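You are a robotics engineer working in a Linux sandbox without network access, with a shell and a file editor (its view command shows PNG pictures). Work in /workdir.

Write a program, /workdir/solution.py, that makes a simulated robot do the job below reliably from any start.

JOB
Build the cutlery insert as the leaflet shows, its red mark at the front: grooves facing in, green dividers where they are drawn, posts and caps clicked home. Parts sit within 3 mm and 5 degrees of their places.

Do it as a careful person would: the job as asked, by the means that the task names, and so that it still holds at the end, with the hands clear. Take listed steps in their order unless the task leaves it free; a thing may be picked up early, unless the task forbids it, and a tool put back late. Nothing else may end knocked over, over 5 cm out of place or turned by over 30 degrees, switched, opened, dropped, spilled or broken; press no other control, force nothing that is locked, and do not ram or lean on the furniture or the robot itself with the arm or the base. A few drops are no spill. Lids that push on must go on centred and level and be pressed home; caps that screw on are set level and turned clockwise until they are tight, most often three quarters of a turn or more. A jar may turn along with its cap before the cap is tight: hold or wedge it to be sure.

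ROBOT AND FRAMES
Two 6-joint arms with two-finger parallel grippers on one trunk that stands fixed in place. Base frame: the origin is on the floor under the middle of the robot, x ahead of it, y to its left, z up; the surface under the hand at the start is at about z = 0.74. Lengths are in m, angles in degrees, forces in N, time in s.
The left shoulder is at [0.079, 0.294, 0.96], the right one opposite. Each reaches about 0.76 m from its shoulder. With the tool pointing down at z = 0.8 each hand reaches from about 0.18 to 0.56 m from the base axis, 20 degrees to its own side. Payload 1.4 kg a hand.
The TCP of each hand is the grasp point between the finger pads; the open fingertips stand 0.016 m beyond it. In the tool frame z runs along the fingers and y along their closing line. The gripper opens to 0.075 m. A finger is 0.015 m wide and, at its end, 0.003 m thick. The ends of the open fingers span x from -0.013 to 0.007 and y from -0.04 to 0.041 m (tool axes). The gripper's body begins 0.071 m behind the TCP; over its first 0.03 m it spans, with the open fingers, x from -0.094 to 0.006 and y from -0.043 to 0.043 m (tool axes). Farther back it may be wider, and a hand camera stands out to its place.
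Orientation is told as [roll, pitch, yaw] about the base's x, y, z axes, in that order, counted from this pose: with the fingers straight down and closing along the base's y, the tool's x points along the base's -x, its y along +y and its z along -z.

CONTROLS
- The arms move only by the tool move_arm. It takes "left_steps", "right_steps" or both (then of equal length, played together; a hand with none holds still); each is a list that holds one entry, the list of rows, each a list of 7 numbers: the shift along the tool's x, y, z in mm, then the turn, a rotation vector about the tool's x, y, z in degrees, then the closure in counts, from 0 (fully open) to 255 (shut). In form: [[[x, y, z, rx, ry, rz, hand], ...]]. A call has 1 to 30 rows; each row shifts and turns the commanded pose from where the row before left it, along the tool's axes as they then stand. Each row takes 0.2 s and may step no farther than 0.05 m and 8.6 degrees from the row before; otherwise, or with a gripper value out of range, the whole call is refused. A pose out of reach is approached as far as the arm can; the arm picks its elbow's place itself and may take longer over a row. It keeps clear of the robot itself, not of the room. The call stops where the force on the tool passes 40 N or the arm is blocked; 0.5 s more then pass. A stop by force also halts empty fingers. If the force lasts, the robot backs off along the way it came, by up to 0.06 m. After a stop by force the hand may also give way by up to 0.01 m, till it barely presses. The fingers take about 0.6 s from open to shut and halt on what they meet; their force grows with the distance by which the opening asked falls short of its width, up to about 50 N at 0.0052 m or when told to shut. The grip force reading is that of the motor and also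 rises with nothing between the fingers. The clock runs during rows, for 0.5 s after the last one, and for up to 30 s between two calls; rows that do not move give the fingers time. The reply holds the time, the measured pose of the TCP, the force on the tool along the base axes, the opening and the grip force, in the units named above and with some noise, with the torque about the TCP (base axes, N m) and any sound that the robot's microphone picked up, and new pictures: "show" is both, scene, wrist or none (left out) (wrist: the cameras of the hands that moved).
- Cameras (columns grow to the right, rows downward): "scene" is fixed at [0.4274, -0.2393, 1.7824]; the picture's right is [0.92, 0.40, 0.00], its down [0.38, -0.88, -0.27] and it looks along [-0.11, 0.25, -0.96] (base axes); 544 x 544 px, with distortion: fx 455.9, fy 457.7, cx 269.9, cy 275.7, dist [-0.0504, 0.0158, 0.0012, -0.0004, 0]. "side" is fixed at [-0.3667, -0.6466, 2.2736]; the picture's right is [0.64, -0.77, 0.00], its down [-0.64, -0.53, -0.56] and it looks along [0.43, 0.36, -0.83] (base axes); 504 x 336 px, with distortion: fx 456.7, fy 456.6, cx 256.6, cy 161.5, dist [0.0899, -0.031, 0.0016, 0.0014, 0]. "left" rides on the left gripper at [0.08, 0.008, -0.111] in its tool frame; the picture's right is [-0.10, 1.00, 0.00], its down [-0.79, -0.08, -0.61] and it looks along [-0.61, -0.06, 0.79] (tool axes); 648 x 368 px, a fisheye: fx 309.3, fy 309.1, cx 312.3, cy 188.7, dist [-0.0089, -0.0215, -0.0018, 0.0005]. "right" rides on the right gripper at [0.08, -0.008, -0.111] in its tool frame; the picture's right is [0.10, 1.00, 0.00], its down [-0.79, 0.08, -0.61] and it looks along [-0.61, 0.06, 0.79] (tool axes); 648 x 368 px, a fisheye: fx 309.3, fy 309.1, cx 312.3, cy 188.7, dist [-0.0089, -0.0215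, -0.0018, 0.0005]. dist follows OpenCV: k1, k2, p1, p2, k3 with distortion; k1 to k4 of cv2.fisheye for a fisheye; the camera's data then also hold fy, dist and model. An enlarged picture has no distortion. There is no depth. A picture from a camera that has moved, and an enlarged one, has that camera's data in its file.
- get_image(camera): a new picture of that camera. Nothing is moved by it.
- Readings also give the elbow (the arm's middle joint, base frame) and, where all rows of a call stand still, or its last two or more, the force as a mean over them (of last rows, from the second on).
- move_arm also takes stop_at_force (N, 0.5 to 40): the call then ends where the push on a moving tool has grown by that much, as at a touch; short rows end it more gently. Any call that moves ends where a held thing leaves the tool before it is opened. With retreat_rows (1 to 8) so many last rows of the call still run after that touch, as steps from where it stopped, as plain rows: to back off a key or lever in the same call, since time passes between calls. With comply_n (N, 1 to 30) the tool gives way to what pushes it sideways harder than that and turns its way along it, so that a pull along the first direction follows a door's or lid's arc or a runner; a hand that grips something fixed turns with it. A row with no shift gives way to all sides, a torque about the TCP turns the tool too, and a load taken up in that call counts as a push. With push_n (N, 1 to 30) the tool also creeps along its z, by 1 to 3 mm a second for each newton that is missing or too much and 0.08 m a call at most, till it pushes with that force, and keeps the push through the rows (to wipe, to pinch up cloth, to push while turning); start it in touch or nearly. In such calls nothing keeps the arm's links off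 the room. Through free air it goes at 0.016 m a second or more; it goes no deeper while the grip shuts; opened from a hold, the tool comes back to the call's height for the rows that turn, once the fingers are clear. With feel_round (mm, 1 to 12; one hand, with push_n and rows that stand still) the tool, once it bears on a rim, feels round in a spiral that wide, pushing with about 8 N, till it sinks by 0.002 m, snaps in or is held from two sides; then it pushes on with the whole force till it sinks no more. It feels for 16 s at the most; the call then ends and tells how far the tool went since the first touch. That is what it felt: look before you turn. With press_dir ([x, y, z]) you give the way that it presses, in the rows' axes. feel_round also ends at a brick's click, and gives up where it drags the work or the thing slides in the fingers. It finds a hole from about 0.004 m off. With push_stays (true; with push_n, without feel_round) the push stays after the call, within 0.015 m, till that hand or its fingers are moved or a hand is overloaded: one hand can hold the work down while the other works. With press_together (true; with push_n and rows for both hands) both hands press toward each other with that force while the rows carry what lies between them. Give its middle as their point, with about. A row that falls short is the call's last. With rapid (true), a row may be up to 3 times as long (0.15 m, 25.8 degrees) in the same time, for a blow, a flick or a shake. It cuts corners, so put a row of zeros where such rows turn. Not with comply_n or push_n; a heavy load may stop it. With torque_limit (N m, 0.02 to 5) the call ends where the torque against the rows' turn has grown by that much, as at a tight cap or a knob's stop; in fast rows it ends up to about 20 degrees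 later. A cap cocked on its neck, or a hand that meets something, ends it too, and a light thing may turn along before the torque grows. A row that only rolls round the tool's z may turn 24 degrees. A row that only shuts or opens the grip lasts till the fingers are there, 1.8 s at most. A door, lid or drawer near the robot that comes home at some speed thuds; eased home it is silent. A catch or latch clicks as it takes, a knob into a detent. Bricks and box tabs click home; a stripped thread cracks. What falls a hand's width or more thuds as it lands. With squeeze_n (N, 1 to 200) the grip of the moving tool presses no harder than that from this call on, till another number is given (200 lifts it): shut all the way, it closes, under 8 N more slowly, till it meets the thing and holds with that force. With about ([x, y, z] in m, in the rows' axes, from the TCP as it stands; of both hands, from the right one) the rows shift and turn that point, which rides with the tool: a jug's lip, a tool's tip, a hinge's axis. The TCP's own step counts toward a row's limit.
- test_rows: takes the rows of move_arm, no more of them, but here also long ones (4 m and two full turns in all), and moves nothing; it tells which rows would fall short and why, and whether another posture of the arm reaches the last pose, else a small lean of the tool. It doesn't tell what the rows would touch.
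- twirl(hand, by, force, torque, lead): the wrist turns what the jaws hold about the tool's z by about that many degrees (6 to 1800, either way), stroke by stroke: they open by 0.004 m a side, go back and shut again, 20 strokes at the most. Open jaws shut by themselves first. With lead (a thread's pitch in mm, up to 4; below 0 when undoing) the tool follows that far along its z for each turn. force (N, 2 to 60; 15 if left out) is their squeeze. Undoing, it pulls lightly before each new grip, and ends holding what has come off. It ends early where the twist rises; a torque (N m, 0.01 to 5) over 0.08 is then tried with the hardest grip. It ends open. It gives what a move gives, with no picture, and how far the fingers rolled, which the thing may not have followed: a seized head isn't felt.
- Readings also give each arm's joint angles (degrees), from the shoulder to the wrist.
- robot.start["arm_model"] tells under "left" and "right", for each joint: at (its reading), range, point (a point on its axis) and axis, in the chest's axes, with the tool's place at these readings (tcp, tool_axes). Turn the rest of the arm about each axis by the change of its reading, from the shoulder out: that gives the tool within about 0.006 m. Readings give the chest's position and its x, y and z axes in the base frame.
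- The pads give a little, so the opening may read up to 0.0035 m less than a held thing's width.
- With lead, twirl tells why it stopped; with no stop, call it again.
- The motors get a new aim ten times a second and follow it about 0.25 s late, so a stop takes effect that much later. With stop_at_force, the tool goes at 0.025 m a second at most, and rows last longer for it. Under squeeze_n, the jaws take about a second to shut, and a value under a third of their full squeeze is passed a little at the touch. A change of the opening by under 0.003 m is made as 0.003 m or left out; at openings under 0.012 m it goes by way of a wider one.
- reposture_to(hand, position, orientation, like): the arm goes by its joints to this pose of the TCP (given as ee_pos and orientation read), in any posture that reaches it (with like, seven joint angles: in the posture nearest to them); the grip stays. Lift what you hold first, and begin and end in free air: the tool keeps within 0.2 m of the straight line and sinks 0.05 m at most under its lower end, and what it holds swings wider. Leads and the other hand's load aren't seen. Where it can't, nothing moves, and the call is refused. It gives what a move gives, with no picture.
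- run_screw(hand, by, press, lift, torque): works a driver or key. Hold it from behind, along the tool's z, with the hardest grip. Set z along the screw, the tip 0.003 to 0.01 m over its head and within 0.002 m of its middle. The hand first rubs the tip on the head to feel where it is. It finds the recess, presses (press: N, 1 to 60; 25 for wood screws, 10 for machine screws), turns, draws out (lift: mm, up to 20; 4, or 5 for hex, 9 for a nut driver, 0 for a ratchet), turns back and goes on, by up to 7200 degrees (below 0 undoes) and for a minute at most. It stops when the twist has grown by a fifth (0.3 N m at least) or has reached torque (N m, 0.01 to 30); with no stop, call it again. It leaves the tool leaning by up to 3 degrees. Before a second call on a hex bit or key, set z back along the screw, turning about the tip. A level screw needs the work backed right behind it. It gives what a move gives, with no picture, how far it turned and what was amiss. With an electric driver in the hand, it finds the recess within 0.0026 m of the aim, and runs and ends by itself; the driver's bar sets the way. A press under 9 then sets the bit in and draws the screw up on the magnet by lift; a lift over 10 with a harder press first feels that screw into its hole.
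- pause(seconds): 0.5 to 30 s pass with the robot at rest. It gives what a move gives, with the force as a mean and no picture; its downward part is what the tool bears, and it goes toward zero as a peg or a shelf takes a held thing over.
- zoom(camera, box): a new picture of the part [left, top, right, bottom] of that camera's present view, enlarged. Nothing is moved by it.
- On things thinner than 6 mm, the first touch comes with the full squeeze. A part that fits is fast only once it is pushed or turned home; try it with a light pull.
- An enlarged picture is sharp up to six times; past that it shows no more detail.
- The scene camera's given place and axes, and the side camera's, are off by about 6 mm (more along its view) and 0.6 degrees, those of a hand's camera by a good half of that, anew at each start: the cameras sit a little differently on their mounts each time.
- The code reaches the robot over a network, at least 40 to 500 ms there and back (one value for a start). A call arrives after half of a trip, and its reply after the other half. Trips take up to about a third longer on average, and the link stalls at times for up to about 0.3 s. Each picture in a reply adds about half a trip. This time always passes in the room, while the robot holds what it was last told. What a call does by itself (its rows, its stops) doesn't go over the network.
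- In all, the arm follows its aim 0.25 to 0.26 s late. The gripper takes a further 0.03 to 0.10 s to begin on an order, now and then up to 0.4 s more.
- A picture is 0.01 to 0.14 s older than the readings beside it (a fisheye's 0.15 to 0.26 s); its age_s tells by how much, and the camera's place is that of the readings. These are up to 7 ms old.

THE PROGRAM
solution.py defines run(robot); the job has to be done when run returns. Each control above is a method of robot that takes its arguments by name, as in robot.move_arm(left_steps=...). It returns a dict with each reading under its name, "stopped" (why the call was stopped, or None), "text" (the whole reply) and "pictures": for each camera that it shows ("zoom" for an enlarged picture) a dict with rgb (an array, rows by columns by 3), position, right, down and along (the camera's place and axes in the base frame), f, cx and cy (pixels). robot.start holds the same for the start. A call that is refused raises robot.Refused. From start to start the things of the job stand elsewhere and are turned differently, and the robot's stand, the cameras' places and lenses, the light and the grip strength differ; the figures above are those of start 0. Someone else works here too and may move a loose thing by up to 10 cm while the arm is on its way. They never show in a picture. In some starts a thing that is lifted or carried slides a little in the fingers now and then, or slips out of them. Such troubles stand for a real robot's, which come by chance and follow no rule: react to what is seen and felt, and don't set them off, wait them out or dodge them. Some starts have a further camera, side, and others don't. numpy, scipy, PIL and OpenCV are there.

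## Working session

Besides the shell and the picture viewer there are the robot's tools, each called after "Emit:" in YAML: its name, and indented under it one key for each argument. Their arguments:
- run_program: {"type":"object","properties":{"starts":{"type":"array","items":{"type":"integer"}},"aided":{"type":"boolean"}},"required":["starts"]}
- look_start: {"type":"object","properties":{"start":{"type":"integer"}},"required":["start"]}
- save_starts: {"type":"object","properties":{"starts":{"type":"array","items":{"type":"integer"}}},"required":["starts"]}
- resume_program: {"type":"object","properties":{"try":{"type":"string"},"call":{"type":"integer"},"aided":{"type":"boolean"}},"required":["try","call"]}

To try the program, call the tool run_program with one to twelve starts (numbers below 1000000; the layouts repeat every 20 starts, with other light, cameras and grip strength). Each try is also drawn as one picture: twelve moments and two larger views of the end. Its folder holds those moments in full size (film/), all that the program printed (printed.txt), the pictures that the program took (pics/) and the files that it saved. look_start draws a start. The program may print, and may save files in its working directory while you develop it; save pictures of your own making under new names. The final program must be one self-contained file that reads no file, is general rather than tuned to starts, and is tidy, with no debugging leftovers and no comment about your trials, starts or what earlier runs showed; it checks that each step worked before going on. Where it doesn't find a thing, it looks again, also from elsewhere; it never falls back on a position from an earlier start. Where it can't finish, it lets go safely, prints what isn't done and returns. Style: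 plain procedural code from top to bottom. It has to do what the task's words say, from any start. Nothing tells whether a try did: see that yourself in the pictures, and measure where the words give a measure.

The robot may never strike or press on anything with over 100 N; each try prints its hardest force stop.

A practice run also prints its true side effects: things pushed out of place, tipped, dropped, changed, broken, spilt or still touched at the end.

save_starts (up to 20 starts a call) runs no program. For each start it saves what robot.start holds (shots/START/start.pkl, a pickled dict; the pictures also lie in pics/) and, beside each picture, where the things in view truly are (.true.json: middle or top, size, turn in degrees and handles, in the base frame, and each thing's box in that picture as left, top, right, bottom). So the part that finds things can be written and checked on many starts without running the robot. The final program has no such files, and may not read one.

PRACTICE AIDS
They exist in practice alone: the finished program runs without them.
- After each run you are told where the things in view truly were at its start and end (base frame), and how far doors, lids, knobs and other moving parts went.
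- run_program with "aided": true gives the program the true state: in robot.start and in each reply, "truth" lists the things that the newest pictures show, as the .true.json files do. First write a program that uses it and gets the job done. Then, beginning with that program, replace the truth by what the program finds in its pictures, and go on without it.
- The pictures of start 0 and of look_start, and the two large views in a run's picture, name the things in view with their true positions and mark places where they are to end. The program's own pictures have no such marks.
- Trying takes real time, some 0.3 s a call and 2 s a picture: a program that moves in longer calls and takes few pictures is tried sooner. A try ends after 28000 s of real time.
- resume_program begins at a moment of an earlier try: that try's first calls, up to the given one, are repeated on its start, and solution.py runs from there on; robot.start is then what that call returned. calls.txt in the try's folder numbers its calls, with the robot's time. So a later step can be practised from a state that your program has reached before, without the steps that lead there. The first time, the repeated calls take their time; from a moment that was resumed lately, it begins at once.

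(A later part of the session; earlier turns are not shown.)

```bash
cd /workdir; python3 dev/st.py 39 40 | grep -A40 start101 | sed -n 10,32p | cut -c1-150; cat src/80_handle.py
```

```text
     n535 [997] short wall left 0.0 w 10.0 to[0.138.]: shift [ 0.2  0.   3.6 -0.2 -0.5  0.2] 0.68
     n566 pale divider right 0.7 w 10.0 to[0.69.]: the held thing left the tool; th []
     n575 ! found pale divider 3 0.66 [ -4. -262. 15.] [0.01 0.99 0.14]
     n591 ! handover 50 [-45. 16. 25. 89. -12. -12.] [-119. -68. 169. -61. -72. -150.]
     n705 ! trouble the fingers missed the green divider
     n712 ! found green divider 3 0.68 [ -16. -198. 23.] [-0.01 0.13 0.99]
     n759 [1523] green divider left 0.1 w 6.0 to[52.103.5]: shift [ 1.4  0.1  6.4 -0.4  0.2 -0.4] 0.68
     n820 [1630] green divider right 0.4 w 6.0 to[0.34.5]: shift [-4.7  0.4  1.6  0.3  0.9 -0.3] 0.65
     n861 green divider right 0.4 w 6.0 to[0.34.5]: 2 landings
     n877 [1727] green divider right 0.4 w 6.0 to[-52.103.5]: shift [-4.6  0.2  2.3  1.   0.1  0.2] 0.63
     n922 [1803] green divider right 0.0 w 6.0 to[-52.-103.5]: shift [-21.    0.8   3.4  -0.3  -0.6  -0.5] 0.62
     n922 travel right lacking 0
     n1008 cap right 0.3 w 28.0 to[108.-138.]: 2 landings
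039_start102 calls 876 nudges 228 p26 p20 p20 p32 c20 c32 c26 c32
     n94 travel left lacking 0
     n109 travel left lacking 1
     n842 travel left lacking 0
039_start103 calls 907 nudges 237 p20 p26 p26 p26 c20 c26 c32 c32
     n90 travel left lacking 1
     n836 travel right lacking 2
     n877 [1506] weak kit 0.00
039_start104 calls 866 nudges 195 p20 p26 p26 p26 c20 c20 c20 c20
     n730 green divider right 0.0 w 6.0 to[-52.-103.5]: 2 landings
# ---------------------------------------------------------------- taking and placing a part

AIMS = 0.9 * MM * np.array([(0, 0), (0, 0), (1, 0), (-1, 0), (0, 1), (0, -1), (1, 1), (-1, -1), (1, -1), (-1, 1),
                            (2, 0), (-2, 0), (0, 2), (0, -2)])


def both_views(arm, part):
    """The part as the idle hand and this hand see it."""
    return [look(other(arm), part_room(part, raised(part.pose, -0.02), 0.06)), look(arm)]


def in_sight(part, views):
    return sum(len(visible_edges(view, [part], np.eye(4))[0]) for view in views) >= 20


def check_hold(arm):
    """Measures with both hands' cameras how the part lies in the fingers."""
    part, doubts = arm.part, (spread(1.2, 0.7, 1.2, 1, 1.5, 1), spread(5, 1.5, 5, 3, 8, 3), spread(12, 1, 12, 2, 20, 2))
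    if arm.opening < 2 * MM:
        raise Trouble(f'the {part.kind} has slipped out of the fingers')
    views = both_views(arm, part)
    if not fit_part(part, views, [(part.pose, true_tool(arm), doubt) for doubt in doubts]) and in_sight(part, views):
        raise Trouble(f'the {part.kind} is not to be seen in the fingers')
    arm.held = inv(true_tool(arm)) @ part.pose


def check_place(arm, part):
    """Measures where a part is: with this hand's camera, and with the others if it is hidden from that."""
    views, doubts = [], [spread(1, 1, 0.3, 0.7, 0.7, 1.5), spread(5, 5, 0.3, 0.7, 0.7, 1.5)]
    if part.pose[2, 2] < 0.99 or holder():
        sway = min(0.05 / part.shape.half[0], 1.5)
        doubts = [spread(1.5, 1.5, 1.5, 1.5, sway, sway)]
    for camera in (arm.hand, other(arm).hand, 'scene'):
        views.append(view_from(camera, part_room(part, part.pose, 0.06)) if views else look(arm))
        if in_sight(part, views):
            if fit_part(part, views, [(part.pose, part.pose, doubt) for doubt in doubts], 0.4):
                return
            raise Trouble(f'the {part.kind} is not where it was')


def grasp(part, way, goal):
    """Closes a hand that hovers near a part on it, with the tool at the goal."""
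    arm = way.arm
    glide(arm, goal)
    look(arm)
    steer(arm, goal, np.eye(4), np.diag(1 / spread(1, 1, 1.2, 1.5, 1.5, 1.5)))
    set_fingers(arm, 0)
    note('gripped', round(arm.opening / MM, 1), mmdeg(untwist(inv(goal) @ true_tool(arm))))
    if abs(arm.opening / MM - way.width + 1.5) > 3.5:
        set_fingers(arm, way.opening)
        glide(arm, drawn_off(true_tool(arm), part.pose, 0.04), 0.008, False)
        raise Trouble(f'the fingers missed the {part.kind}')
    error = untwist(inv(true_tool(arm)) @ goal)
    arm.part, arm.width, arm.held = part, way.width, twist(error * (1, 0, 1, 0, 1, 0)) @ inv(way.grip)


def take(part, way):
    """Takes a part from where it stands or lies."""
    arm, start = way.arm, part.pose
    watch(other(arm))
    set_fingers(arm, way.opening)
    height = part.shape.top - way.grip[2, 3] + 0.03 if start[2, 2] > 0.98 else 0.05
    travel(arm, joints_for(arm, drawn_off(start @ way.grip, start, max(height, 0.02))))
    check_place(arm, part)
    grasp(part, way, part.pose @ way.grip)
    glide(arm, drawn_off(true_tool(arm), start, 0.028), 0.006)
    check_hold(arm)


def hand_over(part, carry):
    """Passes the held part to the other hand in mid-air."""
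    giver, arm, back = carry.giver.arm, carry.arm, pose((0, 0, -0.06))
    watch(arm)
    travel(giver, joints_for(giver, carry.meeting @ inv(giver.held)))
    check_hold(giver)
    set_fingers(arm, carry.opening)
    travel(arm, joints_for(arm, part.pose @ carry.grip @ back))
    close_up(part)
    check_place(arm, part)
    grasp(part, carry, part.pose @ carry.grip)
    giver.part = None
    set_fingers(giver, carry.giver.opening)
    glide(giver, true_tool(giver) @ back, 0.008)
    watch(giver)
    check_hold(arm)


def height_over(part, frame):
    """How far the higher end of the part stands above a frame."""
    half = part.shape.half[0]
    return apply(part.pose, [(-half, 0, 0), (half, 0, 0)])[:, 2].max() - frame[2, 3]


def land(arm, mouth, depth):
    """Lines the held part up over the mouth and lowers it by the shoulder alone."""
    half = arm.part.shape.half[0]
    down = point_slopes(arm, arm.held[:3, 3])[:3, 1]
    shear = np.eye(6)
    shear[:2, 2] = -down[:2] / down[2]
    axes = np.kron(np.eye(2), turn('z', -np.arctan2(mouth[1, 0], mouth[0, 0]) / DEG))
    weights = np.diag(1 / spread(0.55, 0.55, 1.8, 1.2, min(1.2, 0.07 / half), min(1.2, 0.035 / half))) @ axes @ shear
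    if arm.part.kind == 'cap':
        weights[5] = 0
    hover = pose(down / down[2] * (4 * MM + half / 100 + 5 * MM * norm(mouth[:2, 2]))) @ mouth
    for _ in range(4):
        if steer(arm, hover, arm.held, weights):
            break
        look(arm)
    if abs(weights @ offset(hover, arm.part.pose)).max() > 5:
        raise Trouble(f'the {arm.part.kind} cannot be lined up')
    note('hover', axes @ shear @ mmdeg(offset(mouth, arm.part.pose)), arm.q.round())
    for extra in (0, 0.003, 0.005):
        follow(arm, [arm.q + np.eye(6)[1] * (mouth[2, 3] - depth - extra - arm.part.pose[2, 3]) / down[2]], False)
        note('landed', round(-height_over(arm.part, mouth) / MM, 1), mmdeg(offset(mouth, arm.part.pose)), world.reply[arm.hand + '_contact_force'])
        if height_over(arm.part, mouth) < -0.6 * depth:
            break


def slides_on(carry):
    """Tries whether a wall or divider whose lower end is at its grooves goes on down them."""
    arm = carry.arm
    if carry.lean or arm.part.kind in CLICKING:
        return True
    glide(arm, raised(carry.mouth, -0.022) @ inv(arm.held), 0.005, False)
    note('slid', round(-height_over(arm.part, carry.mouth) / MM, 1), world.reply[arm.hand + '_contact_force'])
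    return height_over(arm.part, carry.mouth) < -0.009


def enter(carry):
    """Brings the held part's lower end into its slots or hole, aiming a little aside if it lands on the rim."""
    arm, depth = carry.arm, min(carry.place.entry * 0.8, 7 * MM)
    for aim in AIMS:
        glide(arm, raised(carry.mouth, 0.007) @ inv(arm.held))
        check_hold(arm)
        land(arm, pose((*aim, 0)) @ carry.mouth, depth)
        check_hold(arm)
        note('seen in', round(-height_over(arm.part, carry.mouth) / MM, 1), mmdeg(offset(carry.mouth, arm.part.pose)))
        if height_over(arm.part, carry.mouth) < -0.36 * depth and not astray(arm.part, carry.mouth) and slides_on(carry):
            return
        glide(arm, raised(true_tool(arm), 0.015 - min(height_over(arm.part, carry.mouth), 0)), 0.006, False)
        check_hold(arm)
    raise Trouble(f'the {arm.part.kind} does not go in')


def lead_for_push(arm, point, slant=0):
    """By how much each joint has to be led for a point of the tool to push down with a newton, and a little ahead."""
    force = np.r_[slant * true_tool(arm)[:2, 2], -1]
    return force @ point_slopes(arm, point)[:3] / DEG / STIFFNESS


def press(arm, point, part, forces):
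    """Gives the part short pushes with a point of the tool, each harder than the last, until it clicks."""
    start, lead = arm.q, lead_for_push(arm, point, 0.3)
    for force in forces:
        rows = rows_needed(untwist(inv(links(arm.hand, start)[6]) @ links(arm.hand, start + lead * force)[6]) * 1.05)
        ramp = [start + lead * f for f in np.linspace(0, force, max(rows, 4) + 1)]
        with suppress(Trouble):  # a far push may count as a blocked arm, which ends it as well
            send(arm, ramp[1:] + ramp[::-1])
        note('pressed', force, rows, part.clicked, world.reply[arm.hand + '_contact_force'], (arm.q - start).round(1))
        if part.clicked:
            break


def right_up(carry):
    """Stands a leaning part up in the mouths of its slots between loosening fingers, so that it slides in."""
    arm, tool = carry.arm, true_tool(carry.arm)
    close_up(arm.part); part = arm.part
    arm.part = None
    near = -np.sign(tool[0, 1])
    tip = apply(tool, np.array([-1, near * carry.width / 2, 16]) * MM)
    push = carry.end[0, 3] - carry.width / 2 * MM + 1.5 * MM - tip[0]

    def step(share, tilt):
        opening = max(carry.width, 10) + 13 * share
        return opening, pose(tip + (push * share, 0, 0), turn('y', -tilt * share) @ tool[:3, :3]) @ pose(
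            np.array([1, -near * opening / 2, -16]) * MM)

    tilt = min(range(0, 21, 2), key=lambda tilt: strain(arm, step(1, tilt)[1]) + tilt / 2)
    for share in (0.25, 0.5, 0.75, 1):
        opening, goal = step(share, tilt)
        set_fingers(arm, opening)
        glide(arm, goal, 0.003, False)
        note('right_up', tilt, round(push / MM), mmdeg(offset(goal, true_tool(arm))), arm.q.round())
        close_up(part)
    steer(arm, goal, np.eye(4), np.diag(1 / spread(1, 3, 3, 3, 3, 3)))


def put(part, carry):
    arm, place = carry.arm, carry.place
    travel(arm, joints_for(arm, raised(carry.mouth, 0.02) @ inv(arm.held)))
    check_hold(arm)
    if any(place.leans):
        carry = best_carry(part, ways_to_take(part), amended(place, frame=carry.end, turns=(0,))) or carry
    if not place.entry:
        glide(arm, raised(carry.end, 0.004) @ inv(arm.held))
        look(arm)
        steer(arm, raised(carry.end, 0.004), arm.held, np.diag(1 / spread(2, 2, 2, 0.7, 0.7, 4)))
        glide(arm, raised(carry.end, -0.001) @ inv(arm.held), 0.005, False)
    else:
        part.clicked = False
        enter(carry)
        if carry.lean:
            right_up(carry)
        elif part.kind not in CLICKING:
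            glide(arm, raised(carry.release, -0.002) @ inv(arm.held), 0.005, False)
        elif place.final and not part.clicked:
            press(arm, arm.held[:3, 3], part, (20, 26, 32))
    note('seated', mmdeg(offset(carry.end, part.pose)), world.reply[arm.hand + '_contact_force'])
    arm.part, part.home, part.fallen = None, place_for(carry.end, place.entry / MM, final=place.final), False
    set_fingers(arm, opening_for(carry.width))
    tool = true_tool(arm)
    glide(arm, raised(tool, max(part.pose[2, 3] + part.shape.top + 0.03 - tool[2, 3], 0.005)))
    check_put(arm, part)


def check_put(arm, part):
    """Measures where a part has come to rest."""
    last, end = part.pose, part.home.frame
    part.pose, loose, wide = end, spread(2, 2, 3, 2, 2, 2), spread(3, 3, 12, 6, 5, 3)
    close = spread(0.5, 0.5, 2, 0.5, 0.6, 0.3) if part.home.entry else spread(1.5, 1.5, 0.5, 0.3, 0.3, 1.5)
    guesses, views = [(end, end, close), (last, last, loose), (end, end, wide), (last, last, wide)], both_views(arm, part)
    seen = fit_part(part, views, guesses, 0.35)
    if in_sight(part, views) and not seen or part.home.entry and (astray(part, end) or not seen):
        raise Trouble(f'the {part.kind} is not where it was put')
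    note('put', part.kind, mmdeg(offset(part.pose, end)))


def move(part, carry):
    checkpoint()
    note('carry', part.kind, carry.arm.hand, round(carry.cost, 1), 'lean', carry.lean, 'w', carry.width, 'grip', carry.grip[:3, 3] / MM, Rotation.from_matrix(carry.grip[:3, :3] @ DOWN).as_euler('ZYX', True), 'to', carry.end[:2, 3] / MM)
    world.busy = part
    if not holder():
        take(part, carry.giver or carry)
    if carry.giver:
        note('! handover', carry.giver.width, mmdeg(untwist(carry.giver.grip)).round(), mmdeg(untwist(carry.meeting)).round())
        hand_over(part, carry)
    put(part, carry)


# ---------------------------------------------------------------- working with the shut fingertips

def top_of(part, way):
    """The middle of a part's upper side, whichever that is. To draw a long part some way, a point near its hind end."""
    if any(way) and part.kind != 'cap':
        points, ahead = apply(part.pose, part.shape.dots), way / norm(way)
        hind = points[points @ ahead < (points @ ahead).min() + 0.006]
        return np.r_[hind.mean(0)[:2] + 0.014 * ahead[:2], hind[:, 2].max()]
    return apply(part.pose, (0, 0, part.shape.top * (part.pose[2, 2] > 0)))


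def plan_touch(part, way=(0, 0, 0)):
    """The handiest way to bring the fingertips down on the part's top, or behind its rim to draw it some way.

    A post is touched with its stud between them. Gives the arm, the point of its tool that touches and the
    tool's frames over the part, at it and at the end of the way; or None.
    """
    options, stud = [], part.kind == 'post' and not any(way)
    top, back = top_of(part, way) - (0, 0, stud * MM), -np.divide(way, norm(way) or 1)
    for arm, yaw, tilt, roll, beyond in product(world.arms.values(), (0, -15, 15), range(2, 58, 5),
                                                (0,) if stud else (0, -90, 90), (22, 19, 17) if any(way) else (0,)):
        ahead = top - shoulder(arm)
        heading = np.arctan2(ahead[1], ahead[0]) / DEG + yaw
        tip = np.array([-1 if roll else 6 - 2.5 * stud, np.sign(roll) * 3, 16]) * MM
        along, across, _ = back @ turn('z', heading)
        tool = tool_frame(top + back * beyond * MM, heading, tilt) @ pose(rotation=turn('z', -roll)) @ pose(-tip)
        sink = np.array((0, 0, -beyond / 6 - 4 * across ** 2)) * MM
        tools = pose([(0, 0, 0.02), sink, sink + way]) @ tool
        cost = strain(arm, tools).max() + (tilt / 30) ** 2 + abs(yaw) / 30 + abs(roll) / 90 - beyond / 2 + 3 * across ** 2
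        if cost < np.inf and along > -0.25:
            options.append((cost, arm, tip, tools))
    for _, arm, tip, tools in sorted(options, key=first):
        if clearance(raised(tools, 0.003), hand_dots(0), part).min() > 1.5 * MM:
            return arm, tip, tools
    return None


def touch(part, way=(0, 0, 0)):
    """Brings the shut fingertips to the part. Gives the arm and the point of its tool that touches."""
    plan, world.busy = plan_touch(part, way), part
    if not plan:
        raise Trouble(f'no fingertip reaches the {part.kind}')
    (arm, tip, tools), top, stud = plan, top_of(part, way), part.kind == 'post' and not any(way)
    note('touch', part.kind, arm.hand, joints_for(arm, tools[1]).round(), (apply(tools[1], tip) - top) / MM)
    watch(other(arm))
    set_fingers(arm, 14 * stud)
    travel(arm, joints_for(arm, tools[0]))
    check_place(arm, part)
    shift = pose(top_of(part, way) - top)
    hover = raised(shift @ tools[0], -0.016)
    glide(arm, hover)
    look(arm)
    if stud:
        steer(arm, raised(hover, -0.006), np.eye(4), np.diag(1 / spread(1, 1, 1.3, 3, 3, 3)))
        set_fingers(arm, 0)
        note('stud', arm.opening / MM, mmdeg(offset(shift @ tools[1], true_tool(arm))))
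        if abs(arm.opening - 6 * MM) > 3 * MM:
            raise Trouble("the fingers missed the post's stud")
    else:
        steer(arm, hover, np.eye(4), np.diag(1 / spread(1, 1, 2, 3, 3, 3)))
        glide(arm, raised(shift @ tools[1], -0.002), 0.004, False)
    return arm, tip


def drag(part, way):
    """Draws a part over the board with the fingertips on its far rim."""
    checkpoint()
    arm, tip = touch(part, way)
    start = true_tool(arm)
    close_up(part)
    push = 1.5 * lead_for_push(arm, tip)
    shares = np.linspace(0, 1, int(norm(way) / 0.005) + 2)
    follow(arm, [joints_for(arm, pose(way * share) @ start) + push for share in shares], False)
    moved = apply(true_tool(arm), tip) - apply(start, tip)
    note('dragged', way / MM, moved / MM, world.reply[arm.hand + '_contact_force'])
    close_up(part)
    glide(arm, raised(true_tool(arm), 0.025), 0.006, False)
    guesses = [pose(moved * (share, share, 0)) @ part.pose for share in (1, 0.7, 0.4, 0)]
    if part.fallen:
        part.pose = guesses[0]
        back_off()
        find_again(part)
    elif not fit_part(part, both_views(arm, part), [(guess, guess, spread(5, 5, 0.1, 0.1, 0.1, 0.1)) for guess in guesses]):
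        raise Trouble(f'the {part.kind} is not where it was drawn')
    part.home = place_for(part.pose)
    note('cap at', part.pose[:3, 3] / MM)


def can_drag(part, way):
    room = clearance(pose(np.outer(np.linspace(0, 1, 10), way)) @ part.pose, part.shape.dots, part)
    return not holder() and room.min() > min(room[0], 0) - 2 * MM and plan_touch(part, way)


def draw_clear(part):
    """Draws a part that no hand can take toward the robot, along one of its own axes. Tells whether there was a way."""
    axes = [axis * (1, 1, 0) / norm(axis[:2]) for axis in np.r_[part.pose[:3, :3].T, -part.pose[:3, :3].T] if norm(axis[:2]) > 0.7]
    for length, axis in product((0.05, 0.03, 0.015), sorted(axes, key=first)):
        if can_drag(part, axis * length):
            drag(part, axis * length)
            return True
    return False
```

```bash
cd /workdir; cat src/10_frames.py src/20_shapes.py src/30_arm.py
```

```text
"""Builds the cutlery insert.

Everything is reckoned in the kit's frame: its origin lies under the middle of the base plate, on the
board, with x away from the red mark and z up. Lengths are in metres, joint angles in degrees.
"""
from contextlib import suppress
from functools import lru_cache
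from itertools import islice, product
from operator import itemgetter
from random import Random
from types import SimpleNamespace

import cv2
import numpy as np
from numpy.linalg import inv, norm
from scipy.spatial.transform import Rotation

MM = 0.001
DEG = np.pi / 180
first = itemgetter(0)
world = SimpleNamespace(setbacks=0, busy=None)


class Trouble(Exception):
    """A step that could not be done."""


def amended(record, **changes):
    return SimpleNamespace(**dict(vars(record), **changes))


# ---------------------------------------------------------------- frames

def turn(axis, degrees):
    """Rotation matrices about the x, y or z axis."""
    return Rotation.from_rotvec(np.multiply.outer(degrees, np.eye(3)['xyz'.index(axis)]) * DEG).as_matrix()


def pose(position=(0, 0, 0), rotation=np.eye(3)):
    position, rotation = np.asarray(position, float), np.asarray(rotation)
    frame = np.zeros(np.broadcast_shapes(position.shape[:-1], rotation.shape[:-2]) + (4, 4))
    frame[..., :3, :3], frame[..., :3, 3], frame[..., 3, 3] = rotation, position, 1
    return frame


def twist(six):
    return pose(six[..., :3], Rotation.from_rotvec(six[..., 3:]).as_matrix())


def untwist(frame):
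    return np.r_[frame[:3, 3], Rotation.from_matrix(frame[:3, :3]).as_rotvec()]


def offset(goal, now):
    """Shift and turn from one frame to another, along the kit's axes."""
    return np.r_[goal[:3, 3] - now[:3, 3], Rotation.from_matrix(goal[:3, :3] @ now[:3, :3].T).as_rotvec()]


def apply(frame, points):
    return np.asarray(points) @ frame[:3, :3].T + frame[:3, 3]


def carried(doubt, frame):
    """The doubt of a twist about a frame, as that of a twist about the origin."""
    rotation = frame[:3, :3]
    adjoint = np.block([[rotation, np.cross(frame[:3, 3], rotation.T).T], [np.zeros((3, 3)), rotation]])
    return adjoint @ doubt @ adjoint.T


def raised(frame, height):
    return pose((0, 0, height)) @ frame


def spread(x, y, z, roll, pitch, yaw):
    """Six sizes given in millimetres and degrees."""
    return np.array([x * MM, y * MM, z * MM, roll * DEG, pitch * DEG, yaw * DEG])


# ---------------------------------------------------------------- shapes (drawn in millimetres)

def rectangle(x0, x1, y0, y1):
    (x0, x1), (y0, y1) = sorted((x0, x1)), sorted((y0, y1))
    return np.array([[x0, y0], [x1, y0], [x1, y1], [x0, y1]], float)


def square(half):
    return rectangle(-half, half, -half, half)


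def circle(radius):
    angles = np.arange(20) * np.pi / 10
    return radius * 1.008 * np.c_[np.cos(angles), np.sin(angles)]


def level(outline, z):
    return np.c_[outline, np.full(len(outline), z)] * MM


def rim(outline, z):
    """The edges round an outline at one height."""
    return np.stack([level(outline, z), np.roll(level(outline, z), -1, 0)], 1)


def uprights(outline, z0, z1):
    return np.stack([level(outline, z0), level(outline, z1)], 1)


def solid(outline, z0, z1, upper=None):
    """The six outward planes of a block between two rectangles."""
    low, high = level(outline, z0), level(outline if upper is None else upper, z1)
    sides = np.cross(np.roll(low, -1, 0) - low, high - low)
    normals = np.r_[sides / norm(sides, axis=1, keepdims=True), [[0, 0, -1], [0, 0, 1]]]
    return np.c_[normals, -(normals * np.r_[low, low[:1], high[:1]]).sum(1)]


def dots(edges, spacing):
    """Points along edges."""
    return np.concatenate([np.linspace(a, b, int(norm(b - a) / spacing) + 2) for a, b in edges])


def shape(edges, solids, outline, z0, z1, marks=None):
    """What is seen of a part (edges), what it hides (solids), the room that it takes (hull, dots) and the
    edges that tell which way round it is (marks)."""
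    frame = np.concatenate([rim(outline, z0), rim(outline, z1), uprights(outline, z0, z1)])
    return SimpleNamespace(edges=np.concatenate(edges), solids=np.array(solids), hull=solid(outline, z0, z1),
                           dots=dots(frame, 10 * MM), half=outline.max(0) * MM, top=z1 * MM, marks=marks,
                           middle=np.array((0, 0, (z0 + z1) / 2)) * MM)


def slab(length, thickness, bevel, grooves=(), groove_width=0, groove_depth=0, faces=()):
    """A wall or divider, 50 high, that runs along x; its origin is the middle of its lower edge."""
    def outline(inset):
        x, y, gap = length / 2 - inset, thickness / 2 - inset, groove_width / 2 + inset
        floor = thickness / 2 - groove_depth
        points = []
        for s in (-1, 1):
            points.append([s * x, s * y])
            for at in sorted(grooves if s in faces else (), reverse=s > 0):
                points += [[at + s * gap, s * y], [at + s * gap, s * floor],
                           [at - s * gap, s * floor], [at - s * gap, s * y]]
            points.append([-s * x, s * y])
        return np.array(points)

    x, y = length / 2, thickness / 2
    cuts = [-x] + [at + s * groove_width / 2 for at in grooves for s in (-1, 1)] + [x]
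    solids = [solid(rectangle(-x, x, -y + groove_depth * (-1 in faces), y - groove_depth * (1 in faces)), 2.2, 47.8)]
    for a, b in zip(cuts[::2], cuts[1::2]):
        solids += [solid(rectangle(a, b, -y, y), 2.2, 47.8),
                   solid(rectangle(a + bevel, b - bevel, bevel - y, y - bevel), 0, 50)]
    edges = [rim(outline(bevel), 50), rim(outline(0), 47.8), uprights(outline(0), 2.2, 47.8), rim(outline(bevel), 0)]
    marks = np.array([edge for edge in np.concatenate(edges) if abs(edge[:, 0]).max() < (x - 10) * MM and np.ptp(edge[:, 0]) < 0.015])
    return shape(edges, solids, rectangle(-x, x, -y, y), 0, 50, marks)


def post():
    """A corner post; its origin is the middle of the shoulder above its peg."""
    edges = [rim(square(7.2), 50), rim(square(3.7), -9), uprights(square(5), -6.8, 0)]
    solids = [solid(square(7.2), 0, 50), solid(square(3.2), 50, 57), solid(square(5), -6.8, 0), solid(square(3.7), -9, 0)]
    for sx, sy in product((-1, 1), repeat=2):
        column = rectangle(5.3 * sx, 13 * sx, 5.3 * sy, 13 * sy)
        tip = rectangle(6.25 * sx, 12.05 * sx, 6.25 * sy, 12.05 * sy)
        edges += [rim(tip, 50), rim(column, 47.8), uprights(column, 0, 47.8), rim(column, 0)]
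        solids += [solid(column, 0, 47.8), solid(tip, 0, 50)]
    return shape(edges, solids, square(13), -9, 57, np.concatenate(edges[1:3] + edges[3::4] + [rim(circle(3.5), 57)]))


def cap():
    solids = [solid(rectangle(-x, x, -y, y), 0, 10.4) for x, y in ((13.5, 3.6), (12.1, 7), (9.9, 9.9), (7, 12.1), (3.6, 13.5))]
    return shape([rim(circle(14), 0), rim(circle(14), 10.4)], solids, square(14), 0, 12, rim(circle(5.5)[::2], 0))


def plate():
    outline = rectangle(-122, 122, -152, 152)
    holes = [rim(square(5.3) + (108 * sx, 138 * sy), 10) for sx, sy in product((-1, 1), repeat=2)]
    return shape([rim(outline, 10)] + holes, [solid(outline, 0, 10)], outline, 0, 10)


def finger(side, opening):
    """Cross-sections of a finger in the tool's frame, from its root to its tip."""
    inner = side * opening / 2
    return [(rectangle(x, 7, inner, inner + side * thickness), z)
            for x, thickness, z in ((-98, 32, -70), (-98, 30, -56), (-57, 24, -42), (-29, 10, -10), (-9, 3, 16))]


def hand_blocks(opening):
    """The fingers, the gripper's body, the wrist and the camera, each as two cross-sections."""
    blocks = [pair for side in (-1, 1) for pair in zip(finger(side, opening), finger(side, opening)[1:])]
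    for outline, z0, z1 in ((rectangle(-96, 8, -44, 44), -101, -70), (rectangle(-80, -8, -36, 36), -200, -101),
                            (rectangle(-10, 80, -14, 14), -132, -116), (rectangle(72, 104, -24, 24), -138, -106)):
        blocks.append(((outline, z0), (outline, z1)))
    return blocks


def hand_solids(opening):
    return [solid(low, z0, z1, high) for (low, z0), (high, z1) in hand_blocks(opening)]


SHAPES = {
    'plate': plate(),
    'post': post(),
    'cap': cap(),
    'long wall': slab(261, 10, 0.95, (-69, 0, 69), 10.6, 4, (1,)),
    'short wall': slab(201, 10, 0.95, (-52, 0, 52), 6.6, 3, (1,)),
    'pale divider': slab(213, 10, 0.95, (-52, 0, 52), 6.6, 3, (-1, 1)),
    'green divider': slab(64, 6, 0.6),
}
COUNTS = {'post': 4, 'long wall': 2, 'short wall': 2, 'pale divider': 3, 'green divider': 5, 'cap': 4}
CLICKING = ('post', 'cap')
LINK_SOLIDS = {1: solid(rectangle(-45, 45, -55, 55), -45, 310), 2: solid(rectangle(-45, 290, -50, 50), -45, 105),
               3: solid(rectangle(-50, 50, -50, 50), -110, 45)}


def spot(x, y, z=0, yaw=0):
    return pose(np.array([x, y, z]) * MM, turn('z', yaw))


RACKS = {
    'post': [spot(-105 + 62 * i, 192, 10) for i in range(4)],
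    'long wall': [spot(30, 321), spot(30, 362)],
    'short wall': [spot(0, 239), spot(0, 280)],
    'pale divider': [spot(0, y) for y in (-280, -321, -362)],
    'green divider': [spot(-110 + 45 * i, -212, 0, 90) for i in range(5)],
}


LEAFLET = pose((0.222, 0, 0), turn('y', -60))
FURNITURE = [solid(rectangle(-900, 900, -900, 900), -200, -12),  # table
             solid(rectangle(-140, 193, -386, 386), -40, 0),  # board
             solid(rectangle(-121, 97, 178, 206), -40, 10),  # the posts' rack
             solid(rectangle(-20, 300, -260, 260), -200, 0) @ inv(LEAFLET)]
PEG_ROWS = [solid(rectangle(*row), 0, 14) for row in (
    (-86, -62, 226, 375), (68, 84, 226, 293), (122, 138, 308, 375), (-121, 81, -198, -182), (-121, 81, -242, -226),
    (-86, -70, -375, -266), (70, 86, -375, -266))]
BUILT_INSERT = solid(rectangle(-126, 126, -156, 156), 0, 75)
ROBOT_STAND = solid(rectangle(-300, 194, -470, 470), 0, 860)


def place_for(frame, entry=0, turns=(0,), final=False, leans=(0,)):
    """Where a part can go: it meets its slot or hole this much higher, and may be turned by any of the turns."""
    return SimpleNamespace(frame=frame, entry=entry * MM, turns=turns, final=final, leans=leans)


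def new_part(kind, frame, entry=0):
    """A part with its pose, the slack of that pose, and its home: the place where it last stood."""
    slack = {'plate': np.zeros(6), 'post': spread(0.8, 0.8, 0.4, 0.7, 0.7, 1),
             'cap': spread(2, 2, 0.4, 0.3, 0.3, 0.3)}.get(kind, spread(0.8, 0.8, 0.4, 0.7, 0.2, 0.3))
    return SimpleNamespace(kind=kind, shape=SHAPES[kind], pose=frame, slack=slack, home=place_for(frame, entry),
                           fallen=False, clicked=False, done=False)


# ---------------------------------------------------------------- the arms' geometry

SIDE = {'left': 1, 'right': -1}
DOWN = np.diag([-1., 1, -1])
UPPER_ARM, FOREARM, WRIST, TOOL = 0.264, (0.245, 0.06), 0.074, (0.044, 0, 0.1663)
LIMITS = np.array([[-148, -88, 2, -88, 2, -118], [173, 118, 175, 88, 178, 118]])
STIFFNESS = np.array([80, 80, 80, 10, 10, 10]) * DEG
FRICTION = np.array([0.25, 0.95, 0.6, 0.55, 0.55, 0.5])
SCATTER = spread(0.5, 0.5, 0.5, 0.12, 0.12, 0.12)


def links(hand, q):
    """The frames of the six links and of the tool, in the robot's frame."""
    s = SIDE[hand]
    frame, frames = np.eye(4), []
    for shift, axis, angle in (((0.06, 0.3 * s, 0.96), 'z', -s * q[0]), ((0.02, 0, 0), 'y', q[1]),
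                               ((0, 0, UPPER_ARM), 'y', q[2] - 90), ((FOREARM[0], 0, FOREARM[1]), 'y', q[3] - 90),
                               ((0, 0, -WRIST), 'x', s * (q[4] - 90)), ((0, 0, 0), 'z', s * q[5])):
        frame = frame @ pose(shift, turn(axis, angle))
        frames.append(frame)
    return np.array(frames + [frame @ pose(DOWN @ TOOL, DOWN)])


def jacobian(hand, frames, point):
    """Shift and turn of a point of the tool for a degree of each joint."""
    s = SIDE[hand]
    axes = frames[range(6), :3, [2, 1, 1, 1, 0, 2]] * np.array([-s, 1, 1, 1, s, s])[:, None]
    return np.c_[np.cross(axes, point - frames[:6, :3, 3]), axes].T * DEG


def solve_joints(hand, tools):
    """Joint angles for tool frames in the robot's frame; the elbow is straight where they are out of reach."""
    s = SIDE[hand]
    x, y, z = np.moveaxis(tools[..., :3, :3], -1, 0)
    wrist = tools[..., :3, 3] - tools[..., :3, :3] @ TOOL - (0.06, 0.3 * s, 0.96)
    heading = np.arctan2(wrist[..., 1], wrist[..., 0])
    ahead = np.stack([np.cos(heading), np.sin(heading), 0 * heading], -1)
    lean = np.arctan2((z * ahead).sum(-1), -z[..., 2])
    q5 = 90 + s * np.arcsin(np.clip(np.cross(ahead, z)[..., 2], -1, 1)) / DEG
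    axis5 = ahead * np.cos(lean)[..., None] + np.multiply.outer(np.sin(lean), (0, 0, 1))
    q6 = s * np.arctan2(-(y * axis5).sum(-1), -(x * axis5).sum(-1)) / DEG
    out = (wrist * ahead).sum(-1) - 0.02 - WRIST * np.sin(lean)
    up = wrist[..., 2] + WRIST * np.cos(lean)
    a, b = UPPER_ARM, norm(FOREARM)
    bend = np.arccos(np.clip((out ** 2 + up ** 2 - a * a - b * b) / (2 * a * b), -1, 1))
    q2 = (np.arctan2(out, up) - np.arctan2(b * np.sin(bend), a + b * np.cos(bend))) / DEG
    q3 = (bend + np.arctan2(FOREARM[1], FOREARM[0])) / DEG
    return np.stack([-s * heading / DEG, q2, q3, 180 - lean / DEG - q2 - q3, q5, q6], -1)


def joint_room(q):
    """Degrees left to the nearest joint limit or to a nearly straight elbow."""
    return np.minimum(np.minimum(q - LIMITS[0], LIMITS[1] - q).min(-1), q[..., 2] - 28)


def read_tool(reply, hand):
    rotation = Rotation.from_euler('xyz', reply[hand + '_orientation'], degrees=True).as_matrix()
    return pose(reply[hand + '_ee_pos'], rotation @ DOWN)


def read_joints(reply, hand):
    """The rounded joint readings, made finer with those of the tool and the elbow."""
    q = np.delete(reply[hand + '_joint angles'], 2).astype(float)
    frames = links(hand, q)
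    weight = 1 / spread(0.1, 0.1, 0.1, 0.045, 0.045, 0.045)
    slopes = np.r_[jacobian(hand, frames, frames[6, :3, 3]) * weight[:, None],
                   jacobian(hand, frames, frames[2, :3, 3])[:3] * [1, 1, 0, 0, 0, 0] / (0.2 * MM), np.eye(6) / 0.035]
    misses = np.r_[offset(read_tool(reply, hand), frames[6]) * weight,
                   (reply[hand + '_elbow'] - frames[2, :3, 3]) / (0.2 * MM), np.zeros(6)]
    return q + np.linalg.lstsq(slopes, misses, rcond=None)[0]


# ---------------------------------------------------------------- where a hand truly is
# A Kalman filter learns each arm's errors from its camera's views of the kit.

BASE, ZEROS, SAG, PLAY, MOUNT, LOCAL = slice(0, 6), slice(6, 12), slice(12, 18), slice(18, 24), slice(24, 30), slice(30, 36)
LOCAL_SPREAD = spread(0.7, 0.7, 0.7, 0.15, 0.15, 0.15)
ERROR_SPREAD = np.r_[spread(12, 12, 8, 0.4, 0.4, 1), [1.5, 1.5, 1.5, 2, 2, 2], [0, 0.15, 0.15, 0.7, 1.5, 0],
                     [0.06, 0, 0, 0.15, 0.15, 0.15], spread(0.7, 0.7, 0.7, 0.4, 0.4, 0.4), LOCAL_SPREAD]
FIRST_PLAY = 0.12


def new_arm(hand, start):
    tool = read_tool(start, hand)
    errors = np.zeros(36)
    errors[PLAY][0] = FIRST_PLAY
    return SimpleNamespace(hand=hand, q=read_joints(start, hand), aim=tool, slack=np.zeros(6),
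                           lead=np.array([-FRICTION, FRICTION]), closure=0, opening=start[hand + '_grip_width'],
                           mount=inv(tool) @ camera_frame(start['pictures'][hand]), errors=errors,
                           doubt=np.diag(ERROR_SPREAD ** 2), part=None, held=None, width=0)


def weight_torques(hand, q):
    """Rough torques of the arm's own weight on its joints."""
    frames = links(hand, q)
    at = frames[:, :3, 3]
    masses = ((1.2, 2, (at[1] + at[2]) / 2), (1.0, 3, (at[2] + at[3]) / 2), (0.45, 4, at[4]),
              (0.9, 6, apply(frames[6], (-0.044, 0, -0.11))))
    return sum(-9.81 * mass * jacobian(hand, frames, point)[2] / DEG * (np.arange(6) < joints)
               for mass, joints, point in masses)


def joint_errors(arm, q, errors, torques):
    resting = np.where(abs(torques) > 0.1, np.sign(torques), arm.slack)
    return errors[ZEROS] + errors[SAG] * torques + errors[PLAY] * resting


def true_tool(arm, q=None, errors=None, torques=None):
    """The tool's frame in the kit's frame."""
    q = arm.q if q is None else q
    errors = arm.errors if errors is None else errors
    torques = weight_torques(arm.hand, q) if torques is None else torques
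    tool = links(arm.hand, q + joint_errors(arm, q, errors, torques))[6]
    return twist(errors[BASE]) @ world.base @ tool @ twist(errors[LOCAL])


def true_camera(arm, errors=None, torques=None):
    errors = arm.errors if errors is None else errors
    return true_tool(arm, None, errors, torques) @ twist(errors[MOUNT]) @ arm.mount


def camera_slopes(arm):
    """How the camera's frame depends on each error."""
    torques = weight_torques(arm.hand, arm.q)
    back = inv(true_camera(arm, None, torques))
    return np.array([untwist(back @ true_camera(arm, arm.errors + step, torques)) for step in np.eye(36) * 1e-5]).T / 1e-5


def learn_camera(arm, seen, doubt):
    """Takes in where the camera was seen to be."""
    before = arm.errors
    for _ in range(2):
        slopes = camera_slopes(arm)
        gain = arm.doubt @ slopes.T @ inv(slopes @ arm.doubt @ slopes.T + doubt)
        arm.errors = before + gain @ (untwist(inv(true_camera(arm)) @ seen) + slopes @ (arm.errors - before))
    arm.doubt = arm.doubt - gain @ slopes @ arm.doubt
    arm.doubt = (arm.doubt + arm.doubt.T) / 2


def joints_for(arm, tools):
    """The joint readings at which the tool is truly at these frames."""
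    tools = inv(twist(arm.errors[BASE]) @ world.base) @ tools @ inv(twist(arm.errors[LOCAL]))
    q = solve_joints(arm.hand, tools)
    near = q if q.ndim == 1 else arm.q
    return q - joint_errors(arm, near, arm.errors, weight_torques(arm.hand, near - arm.errors[ZEROS]))


def shoulder(arm):
    return apply(twist(arm.errors[BASE]) @ world.base, (0.06, 0.3 * SIDE[arm.hand], 0.96))


def take_readings(reply):
    world.reply = reply
    if world.busy and any(sound in reply['text'] for sound in ('snap', 'click')):
        world.busy.clicked = True
    for arm in world.arms.values():
        q = read_joints(reply, arm.hand)
        arm.slack = np.clip(arm.slack - (q - arm.q) / FIRST_PLAY * (abs(q - arm.q) > 0.03), -1, 1)
        kept = np.ones(36)
        kept[LOCAL] = np.exp(-norm(q - arm.q) / 25)
        arm.errors = arm.errors * kept
        arm.doubt = arm.doubt * np.outer(kept, kept) + np.diag((1 - kept ** 2) * ERROR_SPREAD ** 2)
        arm.q, arm.opening = q, reply[arm.hand + '_grip_width']
        if arm.part:
            arm.part.pose = true_tool(arm) @ arm.held
```

```bash
cd /workdir; cat src/50_motion.py src/60_look.py
```

```text
# ---------------------------------------------------------------- moving

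def other(arm):
    return world.arms['left' if arm.hand == 'right' else 'right']


def holder():
    """The arm that holds a part, or None."""
    return next((arm for arm in world.arms.values() if arm.part), None)


def rows_needed(step):
    return int(max(norm(step[:3]) / 0.048, norm(step[3:]) / (8.3 * DEG))) + 1


def send(arm, aims, rest=0):
    """Commands the arm through these joint angles, then lets it rest for some rows."""
    rows = []
    for q in aims:
        goal = links(arm.hand, np.clip(q, LIMITS[0] + (1, 1, 19, 1, 1, 1), LIMITS[1] - 1))[6]
        for left in range(rows_needed(untwist(inv(arm.aim) @ goal)), 0, -1):
            step = untwist(inv(arm.aim) @ goal) / left
            if norm(step[:3]) < 0.2 * MM:
                step[2] -= 0.4 * MM  # the robot leaves out rows that hardly move
            arm.aim = arm.aim @ twist(step)
            rows.append([*(step[:3] / MM).tolist(), *(step[3:] / DEG).tolist(), arm.closure])
    rows += [[0, 0, 0, 0, 0, 0, arm.closure]] * rest
    for start in range(0, len(rows), 30):
        reply = world.robot.move_arm(**{arm.hand + '_steps': [rows[start:start + 30]]})
        take_readings(reply)
        if reply['stopped'] or 'out of reach' in reply['text']:
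            rest_here()
            raise Trouble(f"the {arm.hand} arm was stopped: {reply['stopped'] or 'out of reach'}")


def rest_here():
    """Makes the poses that the arms have got to their commands; a stop of one arm resets those of both."""
    for hand, arm in world.arms.items():
        arm.aim = read_tool(world.reply, hand)
        position, orientation, like = (list(world.reply[hand + key]) for key in ('_ee_pos', '_orientation', '_joint angles'))
        with suppress(world.robot.Refused):
            take_readings(world.robot.reposture_to(hand=hand, position=position, orientation=orientation, like=like))


def follow(arm, path, free=True):
    """Moves through these joint readings, leading each joint by as much as its friction holds it back."""
    ways, aims, last = np.zeros(6), [], arm.q
    for q in path:
        ways = np.where(abs(q - last) > 0.01, np.sign(q - last), ways)
        aims.append(q + arm.lead.mean(0) + ways * (arm.lead[1] - arm.lead[0]) / 2)
        last = q
    send(arm, aims, rest=1)
    if free:
        arm.lead += 0.35 * (last - arm.q) * np.array([ways < 0, ways > 0])
        usual = np.array([-FRICTION, FRICTION])
        arm.lead = np.clip(arm.lead, usual - 1.3 * FRICTION, usual + 1.3 * FRICTION)


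def glide(arm, goal, stride=0.012, free=True):
    """Moves the tool along a straight line."""
    now = true_tool(arm)
    step = untwist(inv(now) @ goal)
    count = int(max(norm(step[:3]) / stride, norm(step[3:]) / (4 * DEG))) + 1
    follow(arm, [joints_for(arm, now @ twist(step * (i + 1) / count)) for i in range(count)], free)


def point_slopes(arm, point):
    """Shift and turn of a point of the tool along the kit's axes, for a degree of each joint."""
    frames = links(arm.hand, arm.q)
    into_kit = true_tool(arm)[:3, :3] @ frames[6, :3, :3].T
    return np.kron(np.eye(2), into_kit) @ jacobian(arm.hand, frames, apply(frames[6], point))


def nudge(arm, point, error, weights):
    """One small correction, made with those joints that promise the least scatter."""
    slopes, error = weights @ point_slopes(arm, point), weights @ error
    noise = np.c_[inv(point_slopes(arm, np.zeros(3))) * SCATTER, np.diag([0.15, 0.1, 0.1, 0.1, 0.06, 0.06])]
    options = []
    for used in list(product((0, 1), repeat=6))[1:]:
        some = slopes * used
        change = np.linalg.solve(some.T @ some + 0.5 * np.eye(6), some.T @ error)
        options.append((((some @ change - error) ** 4).sum() + 0.25 * norm(some @ noise) ** 2, change))
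    follow(arm, [arm.q + min(options, key=first)[1]])


def steer(arm, goal, held, weights, tries=12):
    """Brings a frame that rides on the tool to its goal, until no weighted error is over one or something is in
    the way. Tells whether it was there already."""
    worst = []
    for attempt in range(tries):
        error = offset(goal, true_tool(arm) @ held)
        keep('steer', e=weights @ error, lead=arm.lead[1] - arm.lead[0], mid=arm.lead.mean(0), hand=arm.hand)
        worst.append(abs(weights @ error).max())
        if worst[-1] < 1 + 0.05 * attempt:
            return attempt == 0
        if attempt > 1 and min(worst[-3:]) > max(4, 0.9 * max(worst[-3:])):
            break
        nudge(arm, held[:3, 3], error, weights)
    note('steer gave up', np.round(worst[-3:], 1))
    rest_here()
    return False


def set_fingers(arm, opening):
    """Opens the fingers to so many millimetres, or shuts them with 0."""
    arm.closure = int(np.clip(round(255 * (1 - opening / 75)), 0, 255))
    send(arm, [], rest=3)


@lru_cache
def hand_dots(opening):
    """Points along the edges of a hand whose fingers are so many millimetres apart."""
    edges = [edge for (low, z0), (high, z1) in hand_blocks(opening)
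             for edge in (*rim(low, z0), *rim(high, z1), *np.stack([level(low, z0), level(high, z1)], 1))]
    return np.unique(dots(edges, 12 * MM).round(4), axis=0)


def gaps(frames, points, hulls):
    """For each frame, the least distance from points that ride on it to the hulls."""
    points = frames[:, :3, :3] @ points.T + frames[:, :3, 3:]
    return np.min([(planes[:, :3] @ points + planes[:, 3:]).max(1).min(1) for planes in hulls], axis=0)


def clearance(tools, points, leave_out, hulls=()):
    """For each tool frame, the least distance from points of the tool to anything else."""
    parts = [part.shape.hull @ inv(part.pose) for part in world.parts if part is not leave_out]
    return gaps(tools, points, [*hulls, *parts, *FURNITURE, *PEG_ROWS, ROBOT_STAND @ inv(world.base)])


def drawn_in(arm, q, height):
    """Joint readings with the tool this much higher, and nearer to the shoulder if the reach needs it."""
    tool = true_tool(arm, q)
    inward = shoulder(arm) - tool[:3, 3]
    inward = inward * (1, 1, 0) / norm(inward[:2])
    options = joints_for(arm, pose(np.outer(np.r_[0:0.1:0.01, 0:-0.12:-0.01], inward)) @ raised(tool, height))
    return options[np.argmax(joint_room(options) > 2)] if height else q


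def joint_path(arm, corners):
    """Rows from corner to corner in joint space, easing in and out."""
    path = []
    for a, b in zip(corners, corners[1:]):
        length = norm(links(arm.hand, a)[6, :3, 3] - links(arm.hand, b)[6, :3, 3])
        count = int(max(length / 0.025, abs(b - a).max() / 4.5) + 1.9)
        path += [a + (b - a) * (1 - np.cos(np.pi * (i + 1) / count)) / 2 for i in range(count) if abs(b - a).max() > 0]
    return path


def travel(arm, goal):
    """Moves through free air to these joint readings, going higher where something is in the way."""
    points = hand_dots(round(arm.opening / MM))
    if arm.part:
        points = np.r_[points, apply(arm.held, arm.part.shape.dots)]
    other_hand = solid(rectangle(-100, 105, -70, 70), -200, 16) @ inv(true_tool(other(arm)))
    options = []
    for rise, fall in sorted(product((0, 0.03, 0.06, 0.1), repeat=2), key=sum):
        path = joint_path(arm, [arm.q, drawn_in(arm, arm.q, rise), drawn_in(arm, goal, fall), goal])
        tools = np.array([true_tool(arm, q) for q in [arm.q] + path])
        room = clearance(tools, points, arm.part, [other_hand])
        wanted = [room[end] - 0.002 + 0.15 * norm(tools[:, :3, 3] - tools[end, :3, 3], axis=1) for end in (0, -1)]
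        options.append(((np.minimum(np.minimum(*wanted), 0.02) - room).max(), path))
        if options[-1][0] <= 0:
            break
    lacking, path = min(options, key=first)
    if lacking > 0: note('travel', arm.hand, 'lacking', round(lacking / MM))
    if lacking > 0.012:
        raise Trouble(f'the {arm.hand} arm finds no free way')
    follow(arm, path)


# ---------------------------------------------------------------- looking

OUT_OF_VIEW = np.array([-60., 0, 95, 70, 90, 0])
GOOD_FIT = 0.25


def box_corners(frame, x, y, z):
    return apply(frame, np.array(list(product(x, y, z))))


def standing_parts():
    return [part for part in world.parts if all(part is not arm.part for arm in world.arms.values())]


def find_kit():
    """Finds the kit in the scene camera's picture; this ties the kit's frame to the robot's."""
    for arm in world.arms.values():
        follow(arm, joint_path(arm, [arm.q, OUT_OF_VIEW]))
    given, best = camera_frame(world.cameras['scene']), (0, None)
    for x, y in product((0.46, 0.36, 0.56), (0, 0.12, -0.12)):
        world.base = inv(pose((x, y, 0.752)))
        view = enlarge('scene', world.base @ given, box_corners(np.eye(4), (-0.24, 0.24), (-0.42, 0.42), (0,)))
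        for doubt in (spread(55, 45, 10, 0.4, 0.4, 3), spread(8, 8, 12, 0.5, 0.5, 1)):
            shift, _, score = align([view], world.parts, np.eye(4), np.diag(doubt ** 2))
            view.frame = inv(shift) @ view.frame
        best = max(best, (score, view.frame), key=first)
        if score > 0.35:
            break
    if best[0] < GOOD_FIT:
        raise Trouble('the kit is not to be seen')
    world.scene = best[1]
    kit, eye = given @ inv(world.scene), given[:3, 3]
    origin = eye + (kit[:3, 3] - eye) * (0.752 - eye[2]) / (kit[2, 3] - eye[2])
    world.base = inv(pose(origin, turn('z', np.arctan2(kit[1, 0], kit[0, 0]) / DEG)))


def place_camera(arm, view, widen):
    """Learns from a view of the kit where that hand truly is. Tells whether the view pinned it down."""
    arm.doubt[LOCAL, LOCAL] += np.diag(spread(0.2, 0.2, 0.2, 0.05, 0.05, 0.05) ** 2)
    slopes = camera_slopes(arm)
    shift, doubt, score = align([view], standing_parts(), view.frame, slopes @ arm.doubt @ slopes.T * widen)
    if score > GOOD_FIT:
        learn_camera(arm, inv(shift) @ view.frame, doubt + np.diag(spread(0.05, 0.05, 0.05, 0.015, 0.015, 0.015) ** 2))
    return score > GOOD_FIT and np.diag(doubt)[:3].max() < (0.8 * MM) ** 2


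def look(arm, points=None):
    """A picture from a hand's camera, of these points or of what is near the fingers, fitted to the kit."""
    frame = true_camera(arm)
    view = enlarge(arm.hand, frame, apply(frame, [(-0.6, -0.53, 1), (0.6, 0.17, 1)]) if points is None else points)
    if not place_camera(arm, view, 2):
        frame = true_camera(arm)
        place_camera(arm, enlarge(arm.hand, frame, apply(frame, [(-1.3, -0.7, 1), (1.3, 0.5, 1)])), 4)
    view.frame, view.robot = true_camera(arm), robot_solids()
    if arm.part:
        arm.part.pose = true_tool(arm) @ arm.held
    return view


def tool_frame(position, yaw=0, tilt=0):
    """A tool frame with the fingers down, turned about the vertical and tilted about their closing line."""
    return pose(position, turn('z', yaw) @ turn('y', -np.asarray(tilt)) @ DOWN)


def watch_post(arm):
    """Joint readings at which the hand is out of the other's way and its camera sees the plate from the side."""
    s = SIDE[arm.hand]
    x, height, tilt = (v.ravel() for v in np.meshgrid((-0.12, -0.08, -0.04, 0), (0.26, 0.23, 0.2), (42, 38)))
    q = joints_for(arm, tool_frame(np.c_[x, 0 * x + 0.3 * s, height], -s * np.arctan2(0.3, -x) / DEG, tilt))
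    return q[np.argmax(np.minimum(joint_room(q), 5))]


PLATE_ROOM = box_corners(np.eye(4), (-0.14, 0.14), (-0.17, 0.17), (0, 0.11))


def watch(arm):
    if norm(arm.q - watch_post(arm)) > 12:
        travel(arm, watch_post(arm))
    return look(arm, PLATE_ROOM)


def fit_fingertips(arm, view):
    """How far the open fingertips lie from where the view should show them, and how well they fit."""
    outline = np.array([[(7, 6.1, -9.5), (7, 1.5, 15.5)], [(5, 0.2, 16.5), (-8, 0.2, 16.5)], [(-10, 0.2, 15.2), (-27, 0.3, -7)]])
    edges = np.concatenate([(outline * MM + (0, arm.opening / 2, 0)) * (1, side, 1) for side in (-1, 1)])
    view.robot = view.robot[:0]
    tool = view.frame @ inv(arm.mount)
    fingers = SimpleNamespace(pose=tool, slack=np.zeros(6), shape=SimpleNamespace(edges=edges, solids=view.robot))
    shift, _, score = align([view], [fingers], view.frame, np.diag(spread(3, 3, 4.5, 0.01, 0.01, 0.01) ** 2))
    return (inv(tool) @ shift @ tool)[:3, 3], score


def measure_fingertips(arm):
    """Corrects the camera's place on the hand from a picture of the open fingertips over the white plate."""
    for yaw in (25, 5, 45):
        travel(arm, joints_for(arm, tool_frame((-0.07, 0.06 * SIDE[arm.hand], 0.08), -yaw * SIDE[arm.hand], 15)))
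        tips = box_corners(true_tool(arm), (-0.03, 0.025), (-0.055, 0.055), (0, 0.02))
        error, score = fit_fingertips(arm, enlarge(arm.hand, true_tool(arm) @ arm.mount, tips))
        note('tips', arm.hand, -error / MM, round(score, 2), world.robot.z)
        if score > 0.6:
            arm.mount = pose(-error) @ arm.mount
            arm.errors[MOUNT][:3] = arm.doubt[MOUNT, :] = arm.doubt[:, MOUNT] = 0
            arm.doubt[MOUNT, MOUNT] = np.diag(spread(0.5, 0.5, 0.5, 0.4, 0.4, 0.4) ** 2)
            arm.doubt[LOCAL, LOCAL] += np.diag(spread(3, 3, 3, 0.3, 0.3, 0.3) ** 2)
            return


def start_up(robot):
    world.robot, world.reply, world.cameras = robot, robot.start, robot.start['pictures']
    world.arms = {hand: new_arm(hand, robot.start) for hand in SIDE}
    world.parts = [new_part('plate', np.eye(4))] + [
        new_part(kind, frame, 9 if kind == 'post' else 13) for kind in RACKS for frame in RACKS[kind]]
    world.base = inv(pose((0.46, 0, 0.752)))
```

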